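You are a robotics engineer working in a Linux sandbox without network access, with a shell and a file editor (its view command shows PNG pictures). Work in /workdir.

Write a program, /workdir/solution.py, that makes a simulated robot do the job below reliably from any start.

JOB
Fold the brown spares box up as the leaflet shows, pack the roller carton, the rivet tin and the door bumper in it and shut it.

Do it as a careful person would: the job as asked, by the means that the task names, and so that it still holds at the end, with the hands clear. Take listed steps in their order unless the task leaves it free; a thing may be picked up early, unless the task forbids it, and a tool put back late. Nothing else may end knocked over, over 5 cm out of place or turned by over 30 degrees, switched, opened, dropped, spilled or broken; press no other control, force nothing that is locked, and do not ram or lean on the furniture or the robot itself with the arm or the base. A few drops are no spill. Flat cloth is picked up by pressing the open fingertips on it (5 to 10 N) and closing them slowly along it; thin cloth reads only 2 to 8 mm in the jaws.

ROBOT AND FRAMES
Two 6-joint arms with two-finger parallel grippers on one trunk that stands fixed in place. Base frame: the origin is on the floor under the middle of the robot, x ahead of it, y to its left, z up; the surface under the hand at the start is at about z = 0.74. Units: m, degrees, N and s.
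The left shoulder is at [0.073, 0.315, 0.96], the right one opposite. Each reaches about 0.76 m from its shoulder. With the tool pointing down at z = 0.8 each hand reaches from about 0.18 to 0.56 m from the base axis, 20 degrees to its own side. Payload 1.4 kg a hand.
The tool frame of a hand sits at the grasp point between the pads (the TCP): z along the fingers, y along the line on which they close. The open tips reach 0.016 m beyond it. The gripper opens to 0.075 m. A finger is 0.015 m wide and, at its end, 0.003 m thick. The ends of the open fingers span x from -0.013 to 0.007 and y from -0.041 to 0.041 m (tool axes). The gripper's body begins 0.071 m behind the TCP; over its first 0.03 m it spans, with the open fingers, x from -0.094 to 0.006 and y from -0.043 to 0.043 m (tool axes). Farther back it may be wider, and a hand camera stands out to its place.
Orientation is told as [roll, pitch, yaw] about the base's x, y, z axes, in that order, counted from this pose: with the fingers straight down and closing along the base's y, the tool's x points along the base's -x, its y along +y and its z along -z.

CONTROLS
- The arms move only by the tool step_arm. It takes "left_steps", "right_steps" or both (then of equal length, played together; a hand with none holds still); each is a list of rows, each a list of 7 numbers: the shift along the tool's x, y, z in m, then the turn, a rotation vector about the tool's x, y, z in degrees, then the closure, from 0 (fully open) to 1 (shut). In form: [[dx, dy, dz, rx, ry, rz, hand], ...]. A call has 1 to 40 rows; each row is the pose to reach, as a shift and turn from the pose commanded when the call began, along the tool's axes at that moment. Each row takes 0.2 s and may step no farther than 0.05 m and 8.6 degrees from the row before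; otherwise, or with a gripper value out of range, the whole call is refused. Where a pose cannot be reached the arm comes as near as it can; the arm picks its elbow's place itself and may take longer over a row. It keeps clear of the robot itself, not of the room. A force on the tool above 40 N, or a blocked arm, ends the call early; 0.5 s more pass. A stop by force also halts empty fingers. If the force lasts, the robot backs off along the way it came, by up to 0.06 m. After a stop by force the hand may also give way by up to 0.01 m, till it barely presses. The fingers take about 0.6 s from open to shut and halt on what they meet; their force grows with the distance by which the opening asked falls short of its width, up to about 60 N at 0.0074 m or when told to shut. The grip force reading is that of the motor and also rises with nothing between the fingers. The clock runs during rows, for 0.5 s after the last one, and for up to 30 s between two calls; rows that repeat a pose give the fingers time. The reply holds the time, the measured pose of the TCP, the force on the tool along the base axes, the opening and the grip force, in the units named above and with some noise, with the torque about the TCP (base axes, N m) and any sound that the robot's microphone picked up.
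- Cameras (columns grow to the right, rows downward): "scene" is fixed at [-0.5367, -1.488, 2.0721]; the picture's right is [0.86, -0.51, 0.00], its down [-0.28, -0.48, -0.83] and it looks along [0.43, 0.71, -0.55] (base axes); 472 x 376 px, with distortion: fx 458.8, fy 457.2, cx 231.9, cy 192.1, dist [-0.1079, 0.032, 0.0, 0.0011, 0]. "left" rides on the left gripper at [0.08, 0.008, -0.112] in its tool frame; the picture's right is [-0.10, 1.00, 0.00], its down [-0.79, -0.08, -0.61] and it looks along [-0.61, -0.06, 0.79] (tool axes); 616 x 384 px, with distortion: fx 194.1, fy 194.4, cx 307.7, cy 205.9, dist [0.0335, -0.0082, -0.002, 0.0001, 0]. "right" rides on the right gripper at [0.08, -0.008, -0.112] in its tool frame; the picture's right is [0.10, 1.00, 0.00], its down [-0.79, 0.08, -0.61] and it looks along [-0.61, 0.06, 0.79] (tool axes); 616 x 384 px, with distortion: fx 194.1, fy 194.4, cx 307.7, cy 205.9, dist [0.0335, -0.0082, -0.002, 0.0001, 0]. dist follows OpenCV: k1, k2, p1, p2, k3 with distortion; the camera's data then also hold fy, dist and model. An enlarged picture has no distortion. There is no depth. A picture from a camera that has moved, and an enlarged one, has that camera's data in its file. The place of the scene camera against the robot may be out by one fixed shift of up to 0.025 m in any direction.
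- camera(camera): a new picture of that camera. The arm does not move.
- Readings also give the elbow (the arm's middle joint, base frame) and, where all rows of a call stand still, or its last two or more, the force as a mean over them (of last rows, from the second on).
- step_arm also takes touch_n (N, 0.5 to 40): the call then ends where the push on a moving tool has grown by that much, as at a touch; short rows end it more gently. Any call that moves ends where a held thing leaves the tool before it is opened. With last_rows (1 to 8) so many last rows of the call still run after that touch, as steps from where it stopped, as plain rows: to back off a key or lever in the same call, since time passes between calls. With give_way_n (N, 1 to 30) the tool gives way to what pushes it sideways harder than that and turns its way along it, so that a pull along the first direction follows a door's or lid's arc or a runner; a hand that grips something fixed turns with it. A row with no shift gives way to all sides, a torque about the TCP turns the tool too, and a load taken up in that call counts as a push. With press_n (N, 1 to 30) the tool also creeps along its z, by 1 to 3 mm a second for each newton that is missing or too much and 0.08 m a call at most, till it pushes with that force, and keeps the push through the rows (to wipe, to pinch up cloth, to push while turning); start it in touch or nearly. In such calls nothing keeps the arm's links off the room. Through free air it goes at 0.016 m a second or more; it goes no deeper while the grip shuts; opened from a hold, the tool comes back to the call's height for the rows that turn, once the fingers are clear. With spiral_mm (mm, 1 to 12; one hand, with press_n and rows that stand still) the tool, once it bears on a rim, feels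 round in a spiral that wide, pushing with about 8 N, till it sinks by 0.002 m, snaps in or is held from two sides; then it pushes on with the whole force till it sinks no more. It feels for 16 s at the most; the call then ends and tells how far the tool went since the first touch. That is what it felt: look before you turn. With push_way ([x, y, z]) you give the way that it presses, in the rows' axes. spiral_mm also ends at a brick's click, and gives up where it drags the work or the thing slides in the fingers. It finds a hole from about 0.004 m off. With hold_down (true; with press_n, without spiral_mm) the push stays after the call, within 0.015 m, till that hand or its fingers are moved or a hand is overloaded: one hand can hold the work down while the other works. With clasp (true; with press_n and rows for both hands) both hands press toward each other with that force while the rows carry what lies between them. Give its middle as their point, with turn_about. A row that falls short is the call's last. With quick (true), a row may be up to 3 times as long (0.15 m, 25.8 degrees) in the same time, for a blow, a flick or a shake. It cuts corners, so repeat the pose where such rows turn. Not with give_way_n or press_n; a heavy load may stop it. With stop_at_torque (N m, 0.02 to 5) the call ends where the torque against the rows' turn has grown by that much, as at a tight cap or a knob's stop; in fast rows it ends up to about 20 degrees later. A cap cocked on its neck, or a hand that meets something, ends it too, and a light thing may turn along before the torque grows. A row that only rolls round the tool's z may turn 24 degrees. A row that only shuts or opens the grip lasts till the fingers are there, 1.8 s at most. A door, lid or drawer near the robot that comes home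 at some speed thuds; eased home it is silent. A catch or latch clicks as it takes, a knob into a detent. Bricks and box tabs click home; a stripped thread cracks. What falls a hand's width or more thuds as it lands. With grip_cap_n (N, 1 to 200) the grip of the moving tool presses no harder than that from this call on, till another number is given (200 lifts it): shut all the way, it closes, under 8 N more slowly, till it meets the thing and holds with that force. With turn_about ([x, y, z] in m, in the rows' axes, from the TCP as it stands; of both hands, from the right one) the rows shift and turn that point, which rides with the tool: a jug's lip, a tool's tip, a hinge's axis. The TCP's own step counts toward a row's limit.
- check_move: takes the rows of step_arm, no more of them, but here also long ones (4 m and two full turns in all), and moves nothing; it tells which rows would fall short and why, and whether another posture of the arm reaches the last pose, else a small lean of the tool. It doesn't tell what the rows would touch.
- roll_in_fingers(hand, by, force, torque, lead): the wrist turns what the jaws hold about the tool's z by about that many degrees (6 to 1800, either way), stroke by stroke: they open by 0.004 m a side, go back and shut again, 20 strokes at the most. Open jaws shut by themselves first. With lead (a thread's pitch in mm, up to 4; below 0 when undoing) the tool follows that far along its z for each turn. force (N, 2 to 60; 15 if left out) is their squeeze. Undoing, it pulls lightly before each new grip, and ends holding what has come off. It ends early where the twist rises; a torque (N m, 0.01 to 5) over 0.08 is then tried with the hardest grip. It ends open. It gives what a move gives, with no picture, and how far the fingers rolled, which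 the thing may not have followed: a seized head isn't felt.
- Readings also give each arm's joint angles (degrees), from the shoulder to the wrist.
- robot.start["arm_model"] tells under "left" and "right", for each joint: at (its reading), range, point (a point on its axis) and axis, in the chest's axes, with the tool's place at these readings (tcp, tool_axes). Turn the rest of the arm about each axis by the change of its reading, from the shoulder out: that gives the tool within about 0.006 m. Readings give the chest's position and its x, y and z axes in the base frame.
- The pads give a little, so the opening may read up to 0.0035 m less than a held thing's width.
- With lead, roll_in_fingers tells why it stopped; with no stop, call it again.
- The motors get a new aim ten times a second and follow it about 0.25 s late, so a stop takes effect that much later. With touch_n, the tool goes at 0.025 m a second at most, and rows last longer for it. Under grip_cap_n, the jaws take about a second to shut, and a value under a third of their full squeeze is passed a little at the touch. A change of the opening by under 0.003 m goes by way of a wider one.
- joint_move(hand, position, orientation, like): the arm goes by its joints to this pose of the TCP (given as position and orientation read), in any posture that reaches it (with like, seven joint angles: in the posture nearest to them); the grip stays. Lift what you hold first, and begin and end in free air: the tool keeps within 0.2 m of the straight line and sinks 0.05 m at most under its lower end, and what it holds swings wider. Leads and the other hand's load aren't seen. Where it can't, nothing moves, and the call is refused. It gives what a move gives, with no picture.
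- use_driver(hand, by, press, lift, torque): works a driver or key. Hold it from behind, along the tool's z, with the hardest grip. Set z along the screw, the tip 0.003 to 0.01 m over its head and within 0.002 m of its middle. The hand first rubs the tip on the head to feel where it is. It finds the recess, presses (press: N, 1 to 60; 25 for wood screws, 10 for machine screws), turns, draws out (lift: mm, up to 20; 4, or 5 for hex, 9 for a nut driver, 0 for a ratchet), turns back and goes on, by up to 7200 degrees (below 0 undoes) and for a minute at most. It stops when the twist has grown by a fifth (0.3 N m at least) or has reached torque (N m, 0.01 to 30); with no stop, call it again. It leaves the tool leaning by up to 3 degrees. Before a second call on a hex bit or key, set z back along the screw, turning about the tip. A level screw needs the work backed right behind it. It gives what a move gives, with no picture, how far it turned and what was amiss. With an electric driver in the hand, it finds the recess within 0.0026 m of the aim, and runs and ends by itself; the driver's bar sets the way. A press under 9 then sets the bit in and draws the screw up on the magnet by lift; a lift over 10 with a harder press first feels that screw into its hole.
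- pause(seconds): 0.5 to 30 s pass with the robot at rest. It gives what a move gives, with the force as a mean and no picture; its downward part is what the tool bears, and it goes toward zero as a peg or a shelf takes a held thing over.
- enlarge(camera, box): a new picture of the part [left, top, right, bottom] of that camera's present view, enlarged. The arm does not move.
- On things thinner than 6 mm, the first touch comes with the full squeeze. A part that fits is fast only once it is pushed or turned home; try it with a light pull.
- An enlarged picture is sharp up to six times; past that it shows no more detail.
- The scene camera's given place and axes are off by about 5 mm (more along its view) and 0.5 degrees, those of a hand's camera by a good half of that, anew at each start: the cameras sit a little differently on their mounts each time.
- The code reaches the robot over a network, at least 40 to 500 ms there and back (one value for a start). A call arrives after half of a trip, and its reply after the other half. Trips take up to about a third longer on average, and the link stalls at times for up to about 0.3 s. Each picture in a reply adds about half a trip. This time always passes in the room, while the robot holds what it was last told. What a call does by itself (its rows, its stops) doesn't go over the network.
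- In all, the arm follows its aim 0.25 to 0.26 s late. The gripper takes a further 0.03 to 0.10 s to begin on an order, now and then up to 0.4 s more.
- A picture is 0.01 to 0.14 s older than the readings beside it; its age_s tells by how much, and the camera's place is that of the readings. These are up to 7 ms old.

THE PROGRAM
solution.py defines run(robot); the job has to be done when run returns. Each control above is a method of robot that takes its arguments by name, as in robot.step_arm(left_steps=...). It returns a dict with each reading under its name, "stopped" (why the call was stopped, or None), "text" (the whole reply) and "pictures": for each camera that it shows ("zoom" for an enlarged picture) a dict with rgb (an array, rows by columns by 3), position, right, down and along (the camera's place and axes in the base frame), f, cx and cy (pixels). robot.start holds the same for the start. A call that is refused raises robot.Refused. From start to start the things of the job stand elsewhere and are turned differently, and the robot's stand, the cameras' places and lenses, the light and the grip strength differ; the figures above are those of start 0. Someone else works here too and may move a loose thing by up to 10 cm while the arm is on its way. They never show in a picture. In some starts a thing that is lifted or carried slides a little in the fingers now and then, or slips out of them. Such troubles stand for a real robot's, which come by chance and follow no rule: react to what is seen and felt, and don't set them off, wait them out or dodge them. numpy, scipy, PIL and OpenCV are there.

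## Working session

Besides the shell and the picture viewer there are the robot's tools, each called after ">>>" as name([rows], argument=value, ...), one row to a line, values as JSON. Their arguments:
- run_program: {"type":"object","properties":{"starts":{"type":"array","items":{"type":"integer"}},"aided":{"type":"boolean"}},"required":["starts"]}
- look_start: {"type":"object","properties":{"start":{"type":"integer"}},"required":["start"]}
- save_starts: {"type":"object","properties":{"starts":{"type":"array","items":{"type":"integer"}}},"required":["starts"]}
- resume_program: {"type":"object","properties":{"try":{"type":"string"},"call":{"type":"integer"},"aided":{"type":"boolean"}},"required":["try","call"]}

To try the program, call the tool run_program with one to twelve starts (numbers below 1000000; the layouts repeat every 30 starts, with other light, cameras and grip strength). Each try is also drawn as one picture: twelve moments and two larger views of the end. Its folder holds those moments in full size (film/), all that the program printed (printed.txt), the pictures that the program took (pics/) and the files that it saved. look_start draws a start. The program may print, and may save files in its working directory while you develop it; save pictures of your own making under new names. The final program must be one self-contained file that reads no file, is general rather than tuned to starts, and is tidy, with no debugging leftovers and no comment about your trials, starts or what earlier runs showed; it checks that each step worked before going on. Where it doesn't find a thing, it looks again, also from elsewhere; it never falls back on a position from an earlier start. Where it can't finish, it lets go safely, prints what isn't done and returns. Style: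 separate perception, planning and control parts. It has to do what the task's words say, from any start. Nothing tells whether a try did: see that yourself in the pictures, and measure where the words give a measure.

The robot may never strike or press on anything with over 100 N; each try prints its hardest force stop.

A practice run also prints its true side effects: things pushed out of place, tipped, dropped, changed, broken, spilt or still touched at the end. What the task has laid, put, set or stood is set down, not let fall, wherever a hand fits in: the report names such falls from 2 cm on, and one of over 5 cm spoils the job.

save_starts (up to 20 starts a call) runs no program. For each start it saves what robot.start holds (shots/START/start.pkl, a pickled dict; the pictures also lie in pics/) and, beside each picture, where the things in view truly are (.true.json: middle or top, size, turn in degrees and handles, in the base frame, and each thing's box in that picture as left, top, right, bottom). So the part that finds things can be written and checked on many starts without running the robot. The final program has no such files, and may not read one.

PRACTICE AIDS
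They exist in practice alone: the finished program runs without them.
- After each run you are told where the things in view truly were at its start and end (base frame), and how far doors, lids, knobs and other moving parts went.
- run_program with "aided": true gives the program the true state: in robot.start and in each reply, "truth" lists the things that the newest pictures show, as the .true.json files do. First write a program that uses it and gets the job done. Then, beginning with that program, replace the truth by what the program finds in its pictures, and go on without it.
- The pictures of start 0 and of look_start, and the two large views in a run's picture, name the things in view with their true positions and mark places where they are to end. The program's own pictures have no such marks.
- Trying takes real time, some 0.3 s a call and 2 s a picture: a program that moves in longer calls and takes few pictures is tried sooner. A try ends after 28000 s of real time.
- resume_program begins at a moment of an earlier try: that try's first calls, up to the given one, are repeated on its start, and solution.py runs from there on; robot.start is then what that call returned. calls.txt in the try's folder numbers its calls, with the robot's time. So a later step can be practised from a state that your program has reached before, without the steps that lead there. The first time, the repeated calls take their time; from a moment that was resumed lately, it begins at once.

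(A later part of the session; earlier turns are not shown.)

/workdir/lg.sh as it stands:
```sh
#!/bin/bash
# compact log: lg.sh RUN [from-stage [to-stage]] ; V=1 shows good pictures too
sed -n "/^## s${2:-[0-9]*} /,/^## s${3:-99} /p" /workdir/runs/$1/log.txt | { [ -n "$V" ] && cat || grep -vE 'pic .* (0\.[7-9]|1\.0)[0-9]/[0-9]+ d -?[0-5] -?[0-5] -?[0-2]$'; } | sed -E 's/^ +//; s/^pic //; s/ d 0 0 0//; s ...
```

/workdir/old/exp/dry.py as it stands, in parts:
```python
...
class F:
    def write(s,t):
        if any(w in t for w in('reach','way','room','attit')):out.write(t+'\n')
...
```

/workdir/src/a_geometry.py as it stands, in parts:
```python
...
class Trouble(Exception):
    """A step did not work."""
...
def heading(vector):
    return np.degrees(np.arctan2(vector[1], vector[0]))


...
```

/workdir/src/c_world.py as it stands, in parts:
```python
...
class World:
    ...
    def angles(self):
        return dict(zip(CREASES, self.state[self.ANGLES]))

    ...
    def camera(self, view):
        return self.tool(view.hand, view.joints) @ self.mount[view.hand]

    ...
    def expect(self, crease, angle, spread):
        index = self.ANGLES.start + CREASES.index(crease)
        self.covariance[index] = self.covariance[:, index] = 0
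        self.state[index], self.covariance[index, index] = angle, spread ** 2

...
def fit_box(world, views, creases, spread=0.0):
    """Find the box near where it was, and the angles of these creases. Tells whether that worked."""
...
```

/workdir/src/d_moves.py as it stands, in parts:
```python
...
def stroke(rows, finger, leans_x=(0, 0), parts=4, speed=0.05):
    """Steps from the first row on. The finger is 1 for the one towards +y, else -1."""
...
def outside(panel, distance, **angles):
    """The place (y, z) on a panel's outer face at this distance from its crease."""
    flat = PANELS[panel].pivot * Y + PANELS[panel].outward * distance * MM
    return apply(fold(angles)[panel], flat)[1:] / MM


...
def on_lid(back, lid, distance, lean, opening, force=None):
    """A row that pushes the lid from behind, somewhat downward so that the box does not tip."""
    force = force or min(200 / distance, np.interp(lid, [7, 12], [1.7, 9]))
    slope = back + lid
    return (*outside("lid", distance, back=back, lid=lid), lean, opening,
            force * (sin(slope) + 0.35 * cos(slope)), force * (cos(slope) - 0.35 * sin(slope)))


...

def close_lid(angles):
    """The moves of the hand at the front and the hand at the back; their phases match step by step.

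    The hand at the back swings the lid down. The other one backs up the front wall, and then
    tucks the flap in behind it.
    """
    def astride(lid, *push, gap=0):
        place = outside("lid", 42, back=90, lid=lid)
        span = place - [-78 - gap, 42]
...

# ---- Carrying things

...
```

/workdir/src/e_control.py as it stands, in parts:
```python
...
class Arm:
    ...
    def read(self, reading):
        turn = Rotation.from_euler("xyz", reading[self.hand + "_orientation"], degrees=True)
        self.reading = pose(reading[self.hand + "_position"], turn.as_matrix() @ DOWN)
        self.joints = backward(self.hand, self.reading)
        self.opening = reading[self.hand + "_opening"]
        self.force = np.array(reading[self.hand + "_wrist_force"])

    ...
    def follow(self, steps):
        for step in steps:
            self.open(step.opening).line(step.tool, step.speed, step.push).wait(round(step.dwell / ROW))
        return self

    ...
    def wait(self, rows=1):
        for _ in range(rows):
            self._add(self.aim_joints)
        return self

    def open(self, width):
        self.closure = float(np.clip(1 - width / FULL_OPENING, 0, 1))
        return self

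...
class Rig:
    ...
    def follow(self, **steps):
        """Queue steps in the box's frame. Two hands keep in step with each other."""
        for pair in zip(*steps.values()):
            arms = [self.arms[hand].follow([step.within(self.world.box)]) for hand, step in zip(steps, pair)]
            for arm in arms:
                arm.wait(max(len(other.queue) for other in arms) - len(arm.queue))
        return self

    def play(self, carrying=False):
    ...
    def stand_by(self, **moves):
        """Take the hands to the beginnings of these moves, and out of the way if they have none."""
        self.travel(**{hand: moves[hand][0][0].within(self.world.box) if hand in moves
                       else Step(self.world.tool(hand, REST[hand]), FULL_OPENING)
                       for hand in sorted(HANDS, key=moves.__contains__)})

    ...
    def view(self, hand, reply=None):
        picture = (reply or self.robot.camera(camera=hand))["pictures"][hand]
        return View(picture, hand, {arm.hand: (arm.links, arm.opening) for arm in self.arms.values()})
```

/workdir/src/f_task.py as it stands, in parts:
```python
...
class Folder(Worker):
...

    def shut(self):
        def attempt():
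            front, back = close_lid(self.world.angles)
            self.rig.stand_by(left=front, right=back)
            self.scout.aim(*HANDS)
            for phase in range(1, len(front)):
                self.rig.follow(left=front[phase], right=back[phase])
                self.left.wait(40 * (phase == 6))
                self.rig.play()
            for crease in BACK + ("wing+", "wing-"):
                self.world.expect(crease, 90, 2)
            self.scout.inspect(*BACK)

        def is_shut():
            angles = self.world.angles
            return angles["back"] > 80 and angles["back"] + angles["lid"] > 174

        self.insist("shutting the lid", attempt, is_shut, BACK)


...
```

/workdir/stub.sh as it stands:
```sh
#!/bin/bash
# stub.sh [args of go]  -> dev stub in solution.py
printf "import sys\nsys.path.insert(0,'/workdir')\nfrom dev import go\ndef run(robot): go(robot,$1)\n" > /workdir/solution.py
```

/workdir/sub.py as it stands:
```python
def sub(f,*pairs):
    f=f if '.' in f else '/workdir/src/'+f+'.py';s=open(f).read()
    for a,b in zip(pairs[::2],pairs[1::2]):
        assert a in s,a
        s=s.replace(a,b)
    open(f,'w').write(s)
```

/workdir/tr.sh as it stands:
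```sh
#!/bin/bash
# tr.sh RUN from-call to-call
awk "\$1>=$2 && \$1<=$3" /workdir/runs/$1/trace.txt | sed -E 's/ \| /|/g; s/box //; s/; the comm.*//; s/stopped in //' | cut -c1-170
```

```bash
cd /workdir
python - <<'E'
import json
for n in range(30):
    T={}
    for c in ['scene','right','left']:
        for t in json.load(open(f'/workdir/shots/{n}/pics/000_{c}.true.json'))['things']: T[t['name']]=t
    print(n,round(T['brown spares box']['yaw']),end='; ')
E
for s in 0 10 14; do echo; tail -7 runs/069_start$s/trace.txt | head -4 | cut -c1-120; tail -4 runs/069_start$s/log.txt; done; ./lg.sh 069_start24 9 | cut -c1-700;  ./lg.sh 069_start14 9 10| cut -c1-400
```

```text
0 -171; 1 161; 2 172; 3 161; 4 -170; 5 141; 6 -178; 7 173; 8 167; 9 170; 10 169; 11 164; 12 170; 13 161; 14 -168; 15 168; 16 171; 17 163; 18 -22; 19 -171; 20 170; 21 179; 22 178; 23 -161; 24 -176; 25 152; 26 178; 27 174; 28 -176; 29 173; 
77 l 2 161 58 op 70 ln -9 | box 367 -16 -0 err 2 0 0.2 | 0 2 9 0 0 0 0 0 0 0 0 0 0 0 
79 l -36 311 221 op 75 ln 3 | box 367 -15 -0 err 1 1 0.2 | 0 2 9 0 0 0 0 0 0 0 0 0 0 0 
80 r 117 -26 34 op 74 ln -6 | box 367 -16 -0 err 1 1 0.2 | 0 2 9 0 0 0 0 0 0 0 0 0 0 0 
82 r 96 -27 8 op 21 ln -7 | box 370 -15 -0 err -1 0 0.4 | 0 2 9 0 0 0 7 0 0 0 0 0 0 0 
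# folding the side+ 78 t167
# lifting the edge of the side+ 78 t167
   pic 81 r 0.68/148 d 1 1 0
!! STOPPED at 3 fold the sides lifting the edge of the side+

109 l 1 5 72 op 0 ln 15 | r 5 -196 71 op 0 ln -10 | box 383 -23 -1 err 5 1 0.3 | 0 2 10 0 0 0 80 -1 -1 0 0 0 0 0 
112 r -48 -275 221 op 74 ln -0 | box 383 -23 -1 err 0 0 0.0 | 0 2 10 0 0 0 80 -1 -1 0 0 0 0 0 
113 l -117 31 33 op 75 ln 10 | box 383 -23 -1 err 0 0 0.0 | 0 2 10 0 0 0 80 -1 -1 0 0 0 0 0 
115 l -80 32 4 op 0 ln 9 | box 376 -22 0 err 6 -1 -0.9 | 0 2 10 0 0 0 80 -1 -1 0 2 0 0 0 
   pic 111 r 0.85/226 d 0 0 0
  fit True box 383 -23 -1 err 0 0 0.0 
   pic 114 l 0.75/150 d 1 1 0
!! STOPPED at 4 fold the sides lifting the edge of the side-

209 l 1 3 73 op 0 ln 15 | r -1 -196 71 op 0 ln -9 | box 350 80 1 err 3 2 -1.0 | 90 81 98 0 0 0 89 90 87 0 89 90 87 0 
212 l -15 219 222 op 75 ln 0 | box 350 80 1 err 2 1 0.1 | 90 81 98 0 0 0 89 90 87 0 89 90 87 0 
213 r 110 -217 31 op 68 ln -5 | box 350 80 1 err 2 1 0.1 | 90 81 98 0 0 0 89 90 87 0 89 90 87 0 
215 r 82 -215 3 op 10 ln -6 | box 349 80 1 err 3 1 -0.2 | 90 81 98 0 0 0 89 90 87 8 89 90 87 0 
   pic 211 r 0.73/127 d 1 1 0
  fit True box 350 80 1 err 2 1 0.0 front ear-=84/90
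   pic 214 r 0.91/164 d 0 2 1
!! STOPPED at 10 fold the lid's wings and flap lifting the edge of the wing+
## s9 call 167;# locking front wall 167 t430;<< heard: click, click >>;box 364 -22 -1 err 2 0 0.1 front=88/90 top=76/81 inner=101/98
s10 call 188;# folding wing+ 188 t501;# lifting edge of wing+ 188 t501;# sliding box 188 t501;box 369 59 1 err 2 0 0.2 front ear-=83/90;# sliding box 198 t530;box 370 73 0 err 1 0 0.2 front ear+=83/90 front ear-=83/90;box 371 72 -0 err 3 1 0.3 front ear+=83/90 wing+=89/91 front ear-=83/90
s11 call 226;# folding wing- 226 t594;# lifting edge of wing- 226 t594;box 371 72 0 err 2 -1 0.0 front ear+=83/90 front ear-=83/90 wing-=86/86
s12 call 245;# folding flap 245 t648;# lifting edge of flap 245 t648;box 371 68 0 err 1 -1 0.5 flap=65/66 front ear+=83/90 front ear-=83/90
s13 call 264;# raising back wall 264 t701;box 370 67 -0 err 0 -1 0.7 back=19/0 lid=0/11 front ear+=83/90 front ear-=84/90;# raising back wall 273 t729;278 r 0.60/68 d -1 -1 0;283 l 0.63/134 d 5 1 0;box 370 67 -0 err 1 -1 0.5 back=44/90 lid=13/13 front ear+=83/90
s14 call 284;# packing roller carton 284 t767;287 l 0.00/0 d 0 -1 0;roller carton 435 289 ov 0.92 sh 0.92 err 1 0 2;291 l 0.61/76 d -1 -1 0;roller carton 345 82 ov 0.87 sh 0.87 err 7 -3 -0
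s15 call 291;# packing rivet tin 291 t799;293 l 0.68/63 d -1 0 1;rivet tin 557 322 ov 0.95 sh 0.96 err 3 -1 0;298 l 0.65/69 d 0 -1 -1;rivet tin 414 86 ov 0.97 sh 0.98 err 1 -1 0
s16 call 298;# packing door bumper 298 t828;door bumper 376 385 ov 0.93 sh 0.94 err 2 0 1;305 l 0.50/78 d 1 -1 0;door bumper 374 33 ov 0.94 sh 0.95 err 3 -2 -0
s17 call 305;# shutting lid 305 t857;310 l 0.61/194 d -2 0 -1;321 l 0.54/52 d 0 -1 0;322 r 0.52/109 d 0 2 1;fit False box 371 70 0 err 1 -1 -0.5 back=90/84 lid=90/65 flap=90/31 front ear+=82/90;330 r 0.00/0;box 371 70 0 err 0 -1 -0.5 back=55/61 lid=49/53 flap=43/33 front ear+=82/90;!! STOPPED at 17 shut box shutting lid;
## s9 call 170;# locking front wall 170 t415;<< heard: click, click >>;box 353 -12 1 err 1 0 0.2 front=90/90 top=77/81 inner=99/98
s10 call 191;
```

```bash
cd /workdir && ./tr.sh 069_start24 305 326 | sed -E 's/\|9[01] 8[01] 9[89] /|/; s/ 89 90 8[0-9] / w/g' | cut -c1-150; grep -n "def shut" -A42 old/exp/stages.py | cut -c1-230; cut -c1-170 runs/057_start24/printed.txt | head -30
```

```text
306 l 0 -35 86 op 0 ln 0|370 67 -0 err 2 0 0.2|44 13 60 w91 w86 
307 l 1 125 80 op 0 ln 45|370 67 -0 err 2 0 0.2|44 13 60 w91 w86 
308 r -35 -370 227 op 0 ln 1|370 67 -0 err 2 0 0.2|44 13 60 w91 w86 
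309 r 2 -162 81 op 0 ln -55|370 67 -0 err 2 0 0.3|44 13 60 w91 w86 
312 l 0 83 43 op 0 ln 45|r 2 -142 77 op 0 ln -55|370 67 -0 err 2 2 0.0|46 13 60 w91 w86 
313 l 2 78 43 op 0 ln 45|r 1 -61 53 op 53 ln -36|370 69 -0 err 2 0 -0.2|90 71 60 89 90 90 91 89 90 90 87 
314 l 1 119 113 op 0 ln 50|r 1 -60 53 op 53 ln -36|370 69 -0 err 2 0 -0.2|90 72 60 89 90 90 91 89 90 90 87 
315 l 0 65 64 op 0 ln 47|r -1 -56 49 op 48 ln -26|371 68 0 err 1 1 -0.2|87 88 36 w91 w88 
316 l -1 46 91 op 0 ln 25|r 0 -56 50 op 49 ln -26|371 68 0 err 1 1 -0.2|88 87 40 89 90 90 91 89 90 90 88 
317 l -1 46 60 op 0 ln 25|r -1 -54 50 op 47 ln -20|371 70 0 err 1 -1 -0.6|90 88 13 89 90 92 91 89 90 93 88 
318 l -1 46 60 op 0 ln 25|371 70 0 err 1 -1 -0.6|90 88 12 89 90 93 91 89 90 93 88 
319 l 0 48 59 op 0 ln 26|r 3 -97 106 op 60 ln -25|371 70 0 err 1 -1 -0.5|90 88 11 89 90 93 90 89 90 93 88 
320 l -1 58 129 op 0 ln 26|r 3 -97 106 op 60 ln -25|371 70 0 err 1 -1 -0.5|84 65 30 w90 w87 
323 l -59 260 246 op 75 ln -0|372 70 0 err 1 -1 -0.5|61 56 33 w90 w86 
324 r -61 -402 244 op 75 ln 0|371 70 0 err 1 -1 -0.4|61 53 33 w90 w86 
135:def shut(lab):
136-    L,R=lab.L,lab.R;b=lab.A['back'] or 48;f=lab.A['flap'] or 58
137-    if not lab.robot.last['truth']:
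138-        for n,a in(('back',b),('flap',f)):lab.w.expect(n,a,1)
139-    HS=land(lambda z:tip_at((0,87,z),attitude(0,-10,14)),0,80,8);p=on('lid',180,b,0)
140-    S=tips([(p[0]-50,p[1]-5,-62,0,0,0),(*p,-62,0,0,0),(*on('lid',180,70,3),-50,0,1.5,-1),(*on('lid',178,90,8),-45,30,3,-2),(*on('lid',176,90,28),-48,58,3.5,-3),(*on('lid',175,90,50),-50,60,3,-4)],lx=-8)
141-    lab.goto(L,HS[0],R,S[0]);lab.run(L,HS[1:]);lab.go();lab.run(R,S);lab.go('tilt',R,BN,TIP+Y*.03);lab.sync();lab.save('tilt')
142:def shut2(lab):
143-    L,R=lab.L,lab.R;f=lab.A['flap'] or 58;l=lab.A['lid'] or 50
144-    p=on('flap',273+24,lab.A['back'] or 90,l,f)
145-    lab.run(L,tips([(87,3,14,0,0,0),(125,60,25,0,0,0),(110,p[1]+25,35,0,0,0),(p[0]+5,p[1]+20,35,0,0,0),(*p,35,0,0,-1)],lx=-8,n=1,speed=.1));lab.go('at',L,BN)
146-    def lrow(l,f,F):return (*on('flap',273+24,90,l,f),45,0,-F*sin(l)+cos(l),-F*cos(l)-1.5)
147-    def rrow(l,F):
148-        a=on('lid',175,90,l);d=a-[-78,36];return (*a,-np.degrees(np.arctan2(d[1],d[0])),np.hypot(*d),F,-5)
149-    PL=[(*p,35,0,0,-1),lrow(54,85,4.5),lrow(58,112,8),lrow(70,110,8),lrow(78,105,7)]
150-    PR=[(*on('lid',175,90,50),-50,60,3,-4),rrow(54,5),rrow(58,7),rrow(70,8),rrow(78,8)]
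151-    for k in range(len(PL)-1):
152-        lab.run(L,tips(PL[k:k+2],lx=-8,n=6));lab.run(R,tips(PR[k:k+2],lx=-8,n=6));lab.go(k,L,BN)
153-    lab.save('tucked');y,z=PL[-1][:2]
154-    lab.run(L,tips([PL[-1],(y+12,z+3,45,0,0,0),(y+12,z+40,30,0,0,0),(45,z+40,25,0,0,0)],lx=-8));lab.run(R,tips([PR[-1],rrow(80,2)],lx=-8));lab.go('off',L,BN)
155-    lab.run(L,tips([(45,z+40,25,0,0,0),(48,56,25,0,0,-4),(48,56,25,0,0,-15)],lx=-8,n=10));lab.run(R,tips([rrow(80,2),rrow(90,3)],lx=-8,n=10));lab.go('press',L,BN)
156-    L.wait(40);lab.go('held',L,BN+FN[:3]);lab.save('pressed')
157-    lab.run(R,tips([rrow(90,3),rrow(90,0),(-70,120,-25,60,0,0)],lx=-8));lab.go('roff',L,BN);off(L,.1);lab.go('free',L,BN)
158-    for t in(3,10,30):lab.robot.pause(seconds=t);lab.snap('right');lab.go(t,L,BN)
159-def push2(n,width,R,a0,top,along=0,d=12,N=4):
160-    P=PANELS[n];o=P.outward;base=P.pivot/MM+np.abs(P.axis)*along
161-    E=lambda a:(o*cos(a)+Z*sin(a),Z*cos(a)-o*sin(a))
162-    face=np.degrees(np.arctan2(-R[2,2],-R[:,2]@o))+10
163-    def at(a,back=0,up=0):
164-        e,t=E(max(a,face));p=base+width*E(a)[0]-d*e-4.4*t;p[2]=max(p[2],.5)
165-        return tip_at(p+o*back+Z*up,R)
166-    def f(a):
167-        e,t=E(a);return -np.interp(a,[20,60,90,130],[N,2.5,1.5,0])*e+np.interp(a-a0,[0,25],[0,190/width])*t
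168-    S=[Step(at(a0,16,35)),Step(at(a0,16,8)),Step(at(a0,16),speed=.02),Step(at(a0),0,f(a0),.03)]
169-    for a in np.linspace(a0,top,int((top-a0)/8)+2)[1:]:S.append(Step(at(a),0,f(a),.06,{n:a}))
170-    rest=max(a0,top*.63-6)
171-    return S,[Step(at(a),0,f(a)*(a-rest)/(top-rest),.08) for a in np.linspace(top,rest,7)[1:]]+[Step(at(rest,10)),Step(at(rest,10,40))]
172-def backup(lab):
173-    L,R=lab.L,lab.R;f=lab.A['flap'] or 68
174-    HS=hold((0,10),attitude(0,-10,15),(0,0,-14),0,70);y,z=on('flap',273+16,0,0,f)
175-    def row(a,ly,N):
176-        p=np.array(on('flap',273+16,a,min(a,10),f+4));e=unit(p-[-76.5,1.4]);t=np.array([e[1],-e[0]])
177-        return (*p,ly,0,*(-N*e+min(a/8,1.2)*t))
178-    S=tips([(y-35,60,-42,0,0,0),(y-15,z,-42,0,0,0)],lx=-8)+tips([(y-15,z,-42,0,0,0),row(0,-42,5)],lx=-8,speed=.03)[1:]
179-    U=tips([row(*r) for r in((0,-42,5),(10,-42,5),(20,-40,4),(40,-35,2.5),(60,-30,2),(75,-25,2),(90,-20,2))],lx=-8)
180-    lab.goto(L,HS[0],R,S[0]);lab.look('left');lab.look('right');lab.sync();lab.run(L,HS[1:]);lab.go();lab.run(R,S+U[:9]);lab.go('mid',R,BN);lab.run(R,U[9:]).wait(25);lab.go('up',R,BN)
181-    lab.run(R,U[:13:-1]);R.line(pose([0,-.04,.03])@R.aim);lab.go('rest',R,BN);off(L,.08);lab.go();lab.sync();lab.snap();lab.save('back')
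182-    assert lab.A['back']>15 or not lab.robot.last['truth']
183-def backup(lab):
184-    L,R=lab.L,lab.R;f=lab.A['flap'] or 68
--
195:def shut(lab):
196-    L,R=lab.L,lab.R;b=lab.A['back'] or 30;f=lab.A['flap'] or 58
197-    if not lab.robot.last['truth']:
198-        for n,a in(('back',b),('flap',f)):lab.w.expect(n,a,1)
199-    HS=land(lambda z:tip_at((0,87,z+1),attitude(0,-10,20)),0,80,0)[:-1];p=on('lid',195,b,0)
200-    HS=[Step(tip_at((0,120,80),attitude(0,-10,20))),Step(tip_at((0,100,15),attitude(0,-10,20)))]+[Step(tip_at((0,83,15),attitude(0,-10,20)),speed=.03)]
201-    S=tips([(p[0]-80,p[1]-5,-62,0,0,0),(*p,-62,0,0,0),(*on('lid',190,50,3),-62,0,1,0),(*on('lid',180,70,3),-50,0,1.5,-1),(*on('lid',178,90,8),-45,30,3,-2),(*on('lid',176,90,28),-48,58,3.5,-3),(*on('lid',175,90,50),-50,60,3,-4)
202-    lab.goto(L,HS[0],R,S[0]);lab.look('left');lab.sync();lab.run(L,HS[1:]);lab.go();lab.run(R,S[:17]);lab.go('up',R,BN,TIP+Y*.015);lab.run(R,S[17:]);lab.go('tilt',R,BN,TIP+Y*.03);lab.sync();lab.snap();lab.save('tilt')
203-def rrow(l,fy,fz,u=42,gap=0):
204-    a=on('lid',130+u,90,l);d=a-[-78-gap,42];return (*a,-np.degrees(np.arctan2(d[1],d[0])),np.hypot(*d),fy,fz)
205-def both(lab,PL,PR,n=6):
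206-    for k in range(len(PL)-1):
207-        for a,b in zip(tips(PL[k:k+2],lx=-8,n=n)[1:],tips(PR[k:k+2],lx=-8,n=n)[1:]):
208-            lab.run(lab.L,[a]);lab.run(lab.R,[b]);m=max(len(lab.L.queue),len(lab.R.queue))
209-            for h in(lab.L,lab.R):h.wait(m-len(h.queue))
210:def shut(lab):
211-    L,R=lab.L,lab.R;b=lab.A['back']
212-    wall=lambda f:(80,22,50,0,-f,0);p=on('lid',195,b,0)
213-    HS=tips([(125,70,50,0,0,0),(95,22,50,0,0,0)],lx=-8,n=1)+tips([(95,22,50,0,0,0),wall(0)],lx=-8,speed=.03)
214-    def row(b,l,u,lean,op):
215-        F=min(200/u,np.interp(l,[7,12],[1.7,9]));return (*on('lid',130+u,b,l),lean,op,F*sin(b+l),F*cos(b+l))
216-    PR=[(*p,-62,0,0,0),row(50,4,58,-62,0),row(70,4,50,-50,0),row(90,5,46,-45,0),row(90,12,45,-45,20),row(90,30,44,-45,45),row(90,50,43,-42,50),rrow(66,2,-4.5,42,3)]
217-    S=tips([(p[0]-80,p[1]-5,-62,0,0,0),PR[0]],lx=-8)
218-    lab.goto(L,HS[0],R,S[0]);lab.look('left');lab.sync();lab.run(L,HS[1:]);lab.run(R,S);lab.go()
219-    both(lab,[wall(.9*r[4]) for r in PR],PR);lab.go('tilt',R,BN,TIP+Y*.025);lab.sync()
220-    lab.run(R,tips([rrow(66,1,-4.5,42,3)]*2,lx=-8,n=1));lab.run(L,tips([wall(0),(125,50,50,0,0,0),(120,115,50,0,0,0)],lx=-8,n=1));lab.go('left',R,BN,TIP+Y*.025);lab.sync();lab.snap();lab.save('tilt')
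221-    assert lab.A['lid']>50 or not lab.robot.last['truth']
222:def shut2(lab):
223-    L,R=lab.L,lab.R;f=lab.A['flap'];l=max(lab.A['lid'],60)
224-    def lrow(l,f,F):
225-        s=l+f;return (*(on('flap',273+24,90,l,f)+[2,0]),45,0,F*cos(s),-F*sin(s)-.5)
226-    PL=[lrow(l,f,0),lrow(l,85,2.2),lrow(l,106,3.6),lrow(76,106,3.6),lrow(81,103,3.4)]
227-    PR=[rrow(66,1,-4.5,42,3),rrow(66,2.2,-4),rrow(66,3.6,-3),rrow(75,3.6,-3),rrow(81,3.4,-3)]
228-    lab.run(L,tips([(120,115,50,0,0,0),PL[0]],lx=-8,speed=.04));lab.go('at',L,BN)
229-    for k in range(len(PL)-1):both(lab,PL[k:k+2],PR[k:k+2]);lab.go(k,L,BN)
230-    lab.save('tucked');y,z=PL[-1][:2]
231-    both(lab,[PL[-1],(y+15,z+4,45,0,0,0),(y+15,z+40,30,0,0,0),(45,z+40,25,0,0,0)],[PR[-1]]+[rrow(81,1.5,-4.5)]*3,3);lab.go('off',L,BN)
232-    both(lab,[(45,z+40,25,0,0,0),(48,57,25,0,0,-2),(48,57,25,0,-2,-15)],[rrow(81,1.5,-4.5),rrow(88,2,-4),rrow(88,4,-4)],10);lab.go('press',L,BN)
233-    L.wait(40);lab.go('held',L,BN+FN[:3]);lab.save('pressed')
234-    both(lab,[(48,57,25,0,-2,-15)]+[(48,57,25,0,0,-10)]*2,[rrow(88,4,-4),rrow(88,0,0),(-70,120,-25,60,0,0)],3);lab.go('roff',L,BN);off(L,.1);lab.go('free',L,BN)
235-    for t in(3,30):lab.robot.pause(seconds=t);lab.snap();lab.go(t,L,BN)
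236-def prow(b,l,u,lean,op,bias=.35):
237-    F=min(200/u,np.interp(l,[7,12],[1.7,9]));s=b+l;return (*on('lid',130+u,b,l),lean,op,F*(sin(s)+bias*cos(s)),F*(cos(s)-bias*sin(s)))
238-def move1(lab):
239-    L,R=lab.L,lab.R;b=lab.A['back'];p=on('lid',200,b,0)
240-    HS=hold((0,5),attitude(0,-10,35),(0,0,-12),0,70)
241-    PR=[(p[0]-80,p[1]-5,-62,0,0,0),(*p,-62,0,0,0),prow(50,4,70,-60,0),prow(70,4,70,-50,0),prow(90,6,70,-45,0),prow(90,12,70,-45,0),prow(90,30,70,-40,0)]
242-    S=tips(PR,lx=-8);lab.goto(L,HS[0],R,S[0]);lab.look('left');lab.sync();lab.run(L,HS[1:]);lab.go();lab.run(R,S).wait(30);L.brace(R,12);lab.go('up',R,BN)
243-    q=on('lid',200,47,12);lab.run(R,tips([PR[-1],prow(70,20,70,-45,0)[:4]+(1,0),(*q,-50,0,0,0),(q[0]-25,q[1],-50,0,0,0)],lx=-8));lab.go();off(L,.07);lab.go('rest',R,BN)
244-    if not lab.robot.last['truth']:lab.A.update(back=46,lid=12)
245-    lab.sync();lab.snap();lab.save('raised')
246:def shut(lab):
247-    L,R=lab.L,lab.R;b=lab.A['back'];l=lab.A['lid']
248-    wall=lambda f:(80,43,45,0,-f,0);p=on('lid',178,b,l)
249-    HS=tips([(125,80,45,0,0,0),(95,43,45,0,0,0)],lx=-8,n=1)+tips([(95,43,45,0,0,0),wall(0)],lx=-8,speed=.03)
250-    PR=[(*p,-55,0,0,0),prow(70,20,47,-48,15)[:4]+(1.5,-1),prow(90,30,45,-45,45),prow(90,50,43,-42,50),rrow(66,1.5,-4.5,42,3)]
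251-    S=tips([(p[0]-25,p[1]+3,-55,0,0,0),PR[0]],lx=-8)
252-    lab.goto(L,HS[0],R,S[0]);lab.look('left');lab.sync();lab.run(L,HS[1:]);lab.run(R,S);lab.go()
253-    both(lab,[wall(.9*r[4]) for r in PR],PR);lab.go('tilt',R,BN,TIP+Y*.025);lab.sync()
254-    assert lab.A['lid']>50 or not lab.robot.last['truth']
255-    lab.run(R,tips([rrow(66,1,-4.5,42,3)]*2,lx=-8,n=1));lab.run(L,tips([wall(0),(125,55,50,0,0,0),(120,115,50,0,0,0)],lx=-8,n=1));lab.go('left',R,BN,TIP+Y*.025);lab.sync();lab.snap();lab.save('tilt')
256-    assert lab.A['lid']>50 or not lab.robot.last['truth']
at tip [-0.4 81.6 87.7] f [ 0. -0. -0.] op 0 [89.3, 69.6, 65.4, 97.0, 92.1, 89.6] box [ 0. -0.] 0
0 tip [-0.5 73.1 80.8] f [ 0. -2. -1.] op 0 [87.1, 73.7, 79.6, 97.0, 92.1, 89.5] box [-1. -0.] 0
1 tip [ 0.  63.1 77.7] f [-0. -2.  1.] op 0 [85.8, 74.8, 101.5, 97.0, 92.1, 89.5] box [-1. -2.] 0
2 tip [-0.3 64.4 66.3] f [ 0. -4. -0.] op 0 [86.4, 79.1, 105.6, 96.9, 92.1, 89.5] box [-1. -1.] 0
3 tip [-0.4 65.4 53.6] f [ 1. -3. -0.] op 0 [87.0, 82.9, 105.7, 96.8, 92.0, 89.5] box [-1. -1.] 0
saved tucked at call 209
off tip [-0.3 44.3 91.4] f [0. 1. 0.] op 0 [86.8, 82.8, 92.9, 96.8, 92.0, 89.5] box [-1.  2.] 0
press tip [-3.3 47.6 50.8] f [ -0.  -1. -13.] op 0 [87.8, 94.9, 84.9, 96.5, 92.0, 89.5] box [-1.  2.] 0
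held tip [-3.4 47.6 50.7] f [ -0.  -1. -12.] op 0 [87.8, 94.9, 84.9, 96.5, 92.0, 89.5, 89.5, 82.2, 96.9] box [-1.  2.] 0
saved pressed at call 212
roff tip [-3.2 49.4 50.6] f [-0.  1. -8.] op 0 [87.8, 94.9, 84.9, 96.5, 92.0, 89.5] box [-1.  2.] 0
free tip [  0.7  47.7 154.9] f [ 0. -0.  0.] op 0 [87.8, 94.8, 84.9, 96.5, 92.0, 89.5] box [-1.  2.] 0
3 tip [  0.7  47.7 154.9] f [ 0. -0.  0.] op 0 [87.8, 94.8, 84.9, 96.5, 92.0, 89.5] box [-1.  2.] 0
30 tip [  0.7  47.7 154.9] f [ 0. -0.  0.] op 0 [87.8, 94.8, 84.9, 96.5, 92.0, 89.5] box [-1.  2.] 0
```

```bash
cd /workdir
python - <<'E'
from sub import sub
s=open('src/d_moves.py').read()
a=s.index('def close_lid'); b=s.index('# ---- Carrying things')
s=s[:a]+'''# ---- Shutting. The hand at the back brings the lid down. The hand at the front backs up the
# front wall, tucks the flap in behind it and presses the lid home. Their steps match one by one.

AJAR = 61  # where the lid is told to stand while the flap swings over the front wall


def in_step(front, back):
    return {"left": stroke(front, -1, (-8, -8), 5, 0.07), "right": stroke(back, 1, (-8, -8), 5, 0.07)}


def astride_lid(lid, *push, gap=0):
    """A row with one finger on the lid and the other one behind the back wall."""
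    place = outside("lid", 42, back=90, lid=lid)
    span = place - [-78 - gap, 42]
    return (*place, -heading(span), np.hypot(*span), *push)


LID_AJAR = (120, 120, 50, 0, 0, 0), astride_lid(AJAR, 1, -4.5, gap=3)
LID_TUCKED = (100, 115, 42, 0, 0, 0), astride_lid(76, 1.5, -4.5)


def swing_lid(angles):
    def swung(back, lid, *rest):
        return on_lid(max(back, angles["back"]), np.clip(angles["lid"], lid, 58), *rest)

    y, z = outside("lid", 48, **angles)
    slope = angles["back"] + angles["lid"]
    swing = [swung(70, 20, 47, -48, 15, 1.6), swung(90, 30, 45, -45, 45), swung(90, 48, 43, -42, 50),
             astride_lid(AJAR, 1.5, -4.5, gap=3)]
    back = [(y - 25 * sin(slope), z + 3 - 25 * min(cos(slope), 0), -55, 0, 0, 0),
            *[(y, z, -55, 0, 0, 0)] * 2, *swing, *[LID_AJAR[1]] * 2]
    front = [(125, 80, 45, 0, 0, 0), (95, 43, 45, 0, 0, 0), (80, 43, 45, 0, 0, 0),
             *[(80, 43, 45, 0, -0.9 * row[4], 0) for row in swing], (125, 55, 50, 0, 0, 0), LID_AJAR[0]]
    return in_step(front[:1], back[:1]), in_step(front, back)


def tuck_flap(angles):
    def on_flap(lid, flap, force, off=2):
        y, z = outside("flap", 27, back=89, lid=lid + 1, flap=flap)
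        return y + off, z, 45, 0, -force, -0.2 * force

    lid = angles["back"] + angles["lid"] - 90
    front = [on_flap(lid, angles["flap"], 0, 14), on_flap(lid, angles["flap"], 0), on_flap(lid, 85, 1.8),
             on_flap(lid, 104, 3.2), on_flap(72, 104, 3.2), on_flap(77, 102, 3)]
    back = [LID_AJAR[1], LID_AJAR[1], astride_lid(AJAR, 2.2, -4), astride_lid(AJAR, 3.6, -3),
            astride_lid(AJAR + 72 - lid, 3.6, -3), astride_lid(AJAR + 78 - lid, 3.4, -3.5)]
    y, z = front[-1][:2]
    return in_step([LID_AJAR[0], *front, (y + 18, z + 6, 45, 0, 0, 0), LID_TUCKED[0]],
                   [LID_AJAR[1], *back, *[LID_TUCKED[1]] * 2])


def press_lid():
    pressing, clear = (48, 54, 25, 0, -1, -8), (-70, 120, -25, 60, 0, 0)
    down = in_step([LID_TUCKED[0], (45, 105, 25, 0, 0, 0), (47, 66, 25, 0, 0, -1), (48, 56, 25, 0, 0, -2), pressing],
                   [LID_TUCKED[1], LID_TUCKED[1], astride_lid(84, 2, -4), astride_lid(88, 2, -4), astride_lid(88, 3.5, -4)])
    away = in_step([pressing, *[(48, 54, 25, 0, 0, -6)] * 2, (48, 57, 25, 0, 0, 0), (60, 130, 25, 0, 0, 0)],
                   [astride_lid(88, 3.5, -4), astride_lid(88, 0, 0), clear, clear, clear])
    return down, away


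'''+s[b:]
open('src/d_moves.py','w').write(s)
sub('f_task','''            front, back = close_lid(self.world.angles)
            self.rig.stand_by(left=front, right=back)
            self.scout.aim(*HANDS)
            for phase in range(1, len(front)):
                self.rig.follow(left=front[phase], right=back[phase])
                self.left.wait(40 * (phase == 6))
                self.rig.play()
            for crease in BACK + ("wing+", "wing-"):
                self.world.expect(crease, 90, 2)
''','''            ready, swing = swing_lid(world.angles)
            rig.stand_by(**{hand: [steps] for hand, steps in ready.items()})
            self.scout.aim(*HANDS)
            rig.follow(**swing).play()
            if not 56 < lid_seen(AJAR + 4, world.angles["flap"]) < 71:
                raise Trouble("the lid does not stand ajar")
            rig.follow(**tuck_flap(world.angles)).play()
            if lid_seen(81, 93) + world.angles["flap"] < 160:
                raise Trouble("the flap is not behind the front wall")
            down, away = press_lid()
            rig.follow(**down)
            self.left.wait(40)
            rig.play()
            rig.follow(**away).play()
            for crease, angle in zip(BACK, (88, 93, 86)):
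                world.expect(crease, angle, 2)
''','''    def shut(self):
''','''    def shut(self):
        rig, world = self.rig, self.world

        def lid_seen(lid, flap):
            """How far the lid is down from upright, by the front hand's camera."""
            for crease, angle in (("back", 90), ("lid", lid), ("flap", flap)):
                world.expect(crease, angle, 2)
            fit_box(world, [rig.view("left")], ("lid", "flap"))
            return world.angles["back"] + world.angles["lid"] - 90

''')
E
sed -n '/^def fit_box/,$p' src/c_world.py; sed -n '/def expect/,/^$/p' src/c_world.py;  ./stub.sh "load='069_start24/s17',chunk=10"
```

```text
def fit_box(world, views, creases, spread=0.0):
    """Find the box near where it was, and the angles of these creases. Tells whether that worked."""
    matches = [BoxMatch(world.canvas(view)) for view in views]
    before = world.state.copy(), world.covariance.copy()
    if spread:
        search_pose(world, matches, spread)
    search_angles(world, matches, creases)
    search_pose(world, matches, 0.0)
    search_angles(world, matches, creases)
    world.loosen_box(5 * MM, 2)
    if max([world.observe(view) or 0 for view in views], default=0) > 0.55:
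        return True
    world.state, world.covariance = before
    return False
    def expect(self, crease, angle, spread):
        index = self.ANGLES.start + CREASES.index(crease)
        self.covariance[index] = self.covariance[:, index] = 0
        self.state[index], self.covariance[index, index] = angle, spread ** 2
```

```bash
cd /workdir && sed -n '/^def search_angles/,/^def fit_box/p' src/c_world.py; sed -n '/^class View/,/def shows/p' src/c_vision.py; python -c "
import pickle;s=pickle.load(open('shots/18/start.pkl','rb'));print([k for k in s]);print({k:v for k,v in s['pictures']['left'].items() if k!='rgb'})"
```

```text
def search_angles(world, matches, creases):
    """Set these creases to the angles that best explain the views."""
    def score(values):
        angles = {**expected, **dict(zip(creases, values))}
        surprise = np.minimum(np.abs(values - start), 30).sum()
        return sum(match.score(box, angles) for match in matches) - 3 * surprise

    if not creases:
        return
    box, expected = world.box, world.angles
    start = np.array([expected[crease] for crease in creases])
    grid = itertools.product(range(0, 111, (3, 8, 14)[len(creases) - 1]), repeat=len(creases))
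    likeliest = sorted(map(np.array, grid), key=score)[-3:]
    peaks = [climb(score, values, [4.0] * len(creases), 2) for values in [start] + likeliest]
    for crease, angle in zip(creases, max(peaks, key=lambda peak: peak[0])[1]):
        world.expect(crease, angle, 3)


def fit_blank(world, views):
    """Find the flat blank. Tells whether both hands have seen it."""
    finds = sorted([(*find_blank(view, world.camera(view)), world.camera(view), view) for view in views],
                   key=lambda find: -find[0])
    finds, hands = [find for find in finds if find[0] > 0.4], set()
    for _, blank, camera, view in finds:
        if not hands:
            world.place_box(blank)
        if (world.observe(view, inverse(camera) @ blank) or 0) > 0.5:
            hands.add(view.hand)
    return len(hands) == 2


def fit_box(world, views, creases, spread=0.0):
class View:
    """A hand camera's picture with its lens, and each arm's joint angles and opening."""

    def __init__(self, picture, hand, arms):
        self.hand, self.arms, self.joints = hand, arms, arms[hand][0]
        self.rgb = cv2.GaussianBlur(np.asarray(picture["rgb"], np.float32), (0, 0), 0.7)
        self.size = np.array(self.rgb.shape[1::-1])
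        self.focal = np.array([picture["f"], picture.get("fy", picture["f"])], float)
        self.centre = np.array([picture["cx"], picture["cy"]], float)
        self.dist = np.asarray(picture.get("dist", np.zeros(5)), float)
        u, _, v = np.linalg.svd(np.array([picture["right"], picture["down"], picture["along"]]).T)
        self.told = pose(picture["position"], u @ v)

    def project(self, local):
        """Pixels of points that are given in the camera's frame."""
        depth = np.maximum(local[..., 2], 1e-4)
        x, y = local[..., 0] / depth, local[..., 1] / depth
        k1, k2, p1, p2, k3 = self.dist
        r2 = np.minimum(x * x + y * y, 4.0)
        gain = 1 + r2 * (k1 + r2 * (k2 + r2 * k3))
        bent = np.stack([x * gain + 2 * p1 * x * y + p2 * (r2 + 2 * x * x),
                         y * gain + 2 * p2 * x * y + p1 * (r2 + 2 * y * y)], -1)
        return bent * self.focal + self.centre

    def rays(self, pixels):
        """Directions in the camera's frame, of depth 1."""
        rays = np.concatenate([(pixels - self.centre) / self.focal, pixels[..., :1] * 0 + 1], -1)
        for _ in range(5):
            rays[..., :2] += (pixels - self.project(rays)) / self.focal
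        return rays

    def shows(self, local, border=3):
['stopped', 'text', 'clock', 'left_position', 'left_orientation', 'left_wrist_force', 'left_ft_torque', 'left_opening', 'left_grip_force', 'left_joint angles', 'left_elbow', 'right_position', 'right_orientation', 'right_wrist_force', 'right_ft_torque', 'right_opening', 'right_grip_force', 'right_joint angles', 'right_elbow', 'chest position', 'chest axes', 'pictures', 'arm_model']
{'position': array([0.2396, 0.1103, 1.0645]), 'right': array([0.0989, 0.995 , 0.0061]), 'down': array([ 0.7748, -0.0809,  0.6271]), 'along': array([ 0.6245, -0.0573, -0.779 ]), 'f': 194.1, 'cx': 307.7, 'cy': 205.9, 'fy': 194.4, 'dist': array([ 0.0335, -0.0082, -0.002 ,  0.0001,  0.    ]), 'model': 'radial', 'age_s': 0.024}
```

>>> resume_program(try="069_start24", call=305, aided=true)

```text
start 24: the program ran to its end; ended at 951 s after 29 calls; force stops 0; side effects: none; picture: runs/070_start24/film.png
truly, at the start (base frame, m): brown spares box middle [0.443, 0.001, 0.741], turned -176.0 degrees; roller carton middle [0.434, 0.289, 0.751], turned -118.0 degrees; brown spares box inside top [0.443, 0.0, 0.743], turned -176.0 degrees; rivet tin middle [0.554, 0.323, 0.75], turned -109.0 degrees; door bumper middle [0.408, -0.417, 0.75], turned 85.0 degrees; brown spares box right front ear middle [0.319, 0.096, 0.741], turned to -0.0 degrees (shut 90.0, open 0.0); brown spares box wall top middle [0.435, 0.134, 0.741], turned to -0.0 degrees (shut 90.0, open 0.0); brown spares box inner wall middle [0.433, 0.164, 0.741], turned to -0.0 degrees (shut 90.0, open 0.0); brown spares box front wall middle [0.437, 0.104, 0.741], turned to -0.0 degrees (shut 90.0, open 0.0); brown spares box right side middle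 [0.325, -0.006, 0.741], turned to 0.0 degrees (shut 90.0, open 0.0); brown spares box right back ear middle [0.332, -0.109, 0.741], turned to 0.0 degrees (shut 90.0, open 0.0); brown spares box right lid wing middle [0.35, -0.21, 0.741], turned to 0.0 degrees (shut 90.0, open 0.0); brown spares box back wall middle [0.45, -0.102, 0.741], turned to -0.0 degrees (shut 90.0, open 0.0); brown spares box left front ear middle [0.554, 0.111, 0.741], turned to -0.0 degrees (shut 90.0, open 0.0); brown spares box lid middle [0.457, -0.2, 0.741], turned to 0.0 degrees (shut 90.0, open 0.0); brown spares box left side middle [0.561, 0.009, 0.741], turned to 0.0 degrees (shut 90.0, open 0.0)
truly, at the end (base frame, m): brown spares box middle [0.37, 0.074, 0.741], turned 179.0 degrees; roller carton middle [0.339, 0.092, 0.754], turned 180.0 degrees; brown spares box inside top [0.37, 0.073, 0.743], turned 179.0 degrees; rivet tin middle [0.413, 0.093, 0.753], turned 177.0 degrees; door bumper middle [0.371, 0.042, 0.753], turned -1.0 degrees; brown spares box wall top middle [0.371, 0.148, 0.795], turned to 80.9 degrees (shut 90.0, open 0.0); brown spares box right front ear middle [0.308, 0.149, 0.769], turned to 89.6 degrees (shut 90.0, open 0.0); brown spares box front wall middle [0.371, 0.151, 0.768], turned to 89.5 degrees (shut 90.0, open 0.0); brown spares box inner wall middle [0.371, 0.144, 0.769], turned to 98.2 degrees (shut 90.0, open 0.0); brown spares box lid middle [0.368, -0.029, 0.853], turned to 46.0 degrees (shut 90.0, open 0.0); brown spares box lid flap middle [0.369, -0.001, 0.931], turned to 66.8 degrees (shut 90.0, open 0.0); brown spares box right side middle [0.278, 0.076, 0.768], turned to 88.8 degrees (shut 90.0, open 0.0); brown spares box right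 lid wing middle [0.28, -0.007, 0.854], turned to 86.1 degrees (shut 90.0, open 0.0); brown spares box left side middle [0.462, 0.073, 0.768], turned to 88.8 degrees (shut 90.0, open 0.0); brown spares box left lid wing middle [0.455, -0.01, 0.854], turned to 90.6 degrees (shut 90.0, open 0.0); brown spares box back wall middle [0.369, -0.019, 0.762], turned to 49.8 degrees (shut 90.0, open 0.0)
truly, parts that move: brown spares box right front ear turns from 90 (shut) to 0 (open) degrees: -0 at the start, -0.3 to 134.2 on the way, 89.6 at the end; brown spares box wall top turns from 90 (shut) to 0 (open) degrees: -0 at the start, -0 to 97.9 on the way, 80.9 at the end; brown spares box inner wall turns from 90 (shut) to 0 (open) degrees: -0 at the start, -0 to 108.8 on the way, 98.2 at the end; brown spares box front wall turns from 90 (shut) to 0 (open) degrees: -0 at the start, -0.2 to 94.5 on the way, 89.5 at the end; brown spares box right side turns from 90 (shut) to 0 (open) degrees: 0 at the start, 0 to 134.3 on the way, 88.8 at the end; brown spares box right back ear turns from 90 (shut) to 0 (open) degrees: 0 at the start, -0.3 to 151.7 on the way, 88.4 at the end; brown spares box right lid wing turns from 90 (shut) to 0 (open) degrees: 0 at the start, 0 to 145.8 on the way, 86.1 at the end; brown spares box back wall turns from 90 (shut) to 0 (open) degrees: -0 at the start, -1.5 to 90.5 on the way, 49.8 at the end
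shutting the lid: the flap is not behind the front wall
STOPPED at 17 shut the box shutting the lid
```

```bash
cd /workdir && cat > tb.sh <<'E'
#!/bin/bash
./tr.sh $1 $2 $3 | sed -E 's/\|[0-9]+ -?[0-9]+ -?[0-9]+ err/|/; s/ op 0//g' | awk -F'|' '{n=split($NF,a," "); r=""; for(i=15;i<=n&&i<17;i++)r=r" "a[i]; $NF=a[4]" "a[5]" "a[6]" w"a[10]" "a[14] r; print}' OFS='|'
E
chmod +x tb.sh; ./tb.sh 070_start24 312 345; cat runs/070_start24/log.txt | cut -c1-140
```

```text
313 l 1 82 43 ln 45|r 1 -141 77 ln -55| 2 2 0.1|46 13 60 w91 86
314 l 1 78 44 ln 45|r 1 -71 74 op 45 ln -45| 2 0 -0.1|90 33 60 w91 86
315 l 2 78 43 ln 45|r 1 -61 54 op 54 ln -40| 2 0 -0.2|90 67 60 w91 87
316 l 2 121 118 ln 50|r 2 -60 54 op 54 ln -40| 2 0 -0.1|90 68 60 w91 87
318 l 2 78 102 ln 45|r 2 -60 53 op 54 ln -40| 2 0 -0.2|90 68 60 w91 87
319 l 2 62 89 ln 45|r 1 -60 53 op 51 ln -42| 2 -1 -0.2|87 74 85 w91 87
320 l 2 61 86 ln 50|r 0 -59 56 op 49 ln -33| 2 0 0.1|86 76 84 w91 87
321 l 0 100 113 ln 42|r 1 -55 52 op 49 ln -31| 2 0 0.1|90 78 67 w91 88
323 l -4 129 188 op 15 ln 42| 2 1 -0.1|90 79 67 w91 88
324 r -1 -84 129 op 64 ln -30| 2 -4 0.5|64 53 67 w91 86
325 l -62 254 244 op 75 ln 0| 2 -4 0.6|64 53 67 w91 86
326 r -54 -407 244 op 75 ln 0| 2 -4 0.5|64 46 67 w91 86
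329 l -30 97 233 op 75 ln 0| 2 -4 0.5|64 46 67 w91 86
330 r -29 -247 232 op 75 ln 0| 2 -4 0.5|64 46 67 w91 86
333 l -42 222 222 op 75 ln 2| 1 -1 -0.1|50 46 67 w91 86
334 r -35 -374 227 op 75 ln 1| 0 -1 -0.1|50 46 67 w91 86
## s17 call 305 cpu 2
# shutting the lid 305 t857
   pic 311 l 0.59/194 d -2 -1 -1
   pic 312 r 0.75/32 d 2 -1 0
   pic 317 l 0.47/49 d 2 -4 1
  fit False box 370 70 -0 err 2 0 -0.1 lid=65/68 flap=58/60 front ear+=82/90
   pic 322 l 0.63/115 d 2 -2 0
  fit True box 370 70 -0 err 2 1 -0.1 lid=82/78 flap=62/67 front ear+=82/90
!! shutting the lid: the flap is not behind the front wall
   pic 332 r 0.71/24 d -1 -1 0
   pic 331 l 0.73/158 d -1 -2 0
   pic 328 r 0.89/27 d -2 2 0
   pic 327 l 0.72/144 d 1 -1 0
  fit True box 370 74 -1 err 0 -1 -0.1 back=49/64 lid=49/46 flap=65/67 front ear+=82/90
!! STOPPED at 17 shut the box shutting the lid
```

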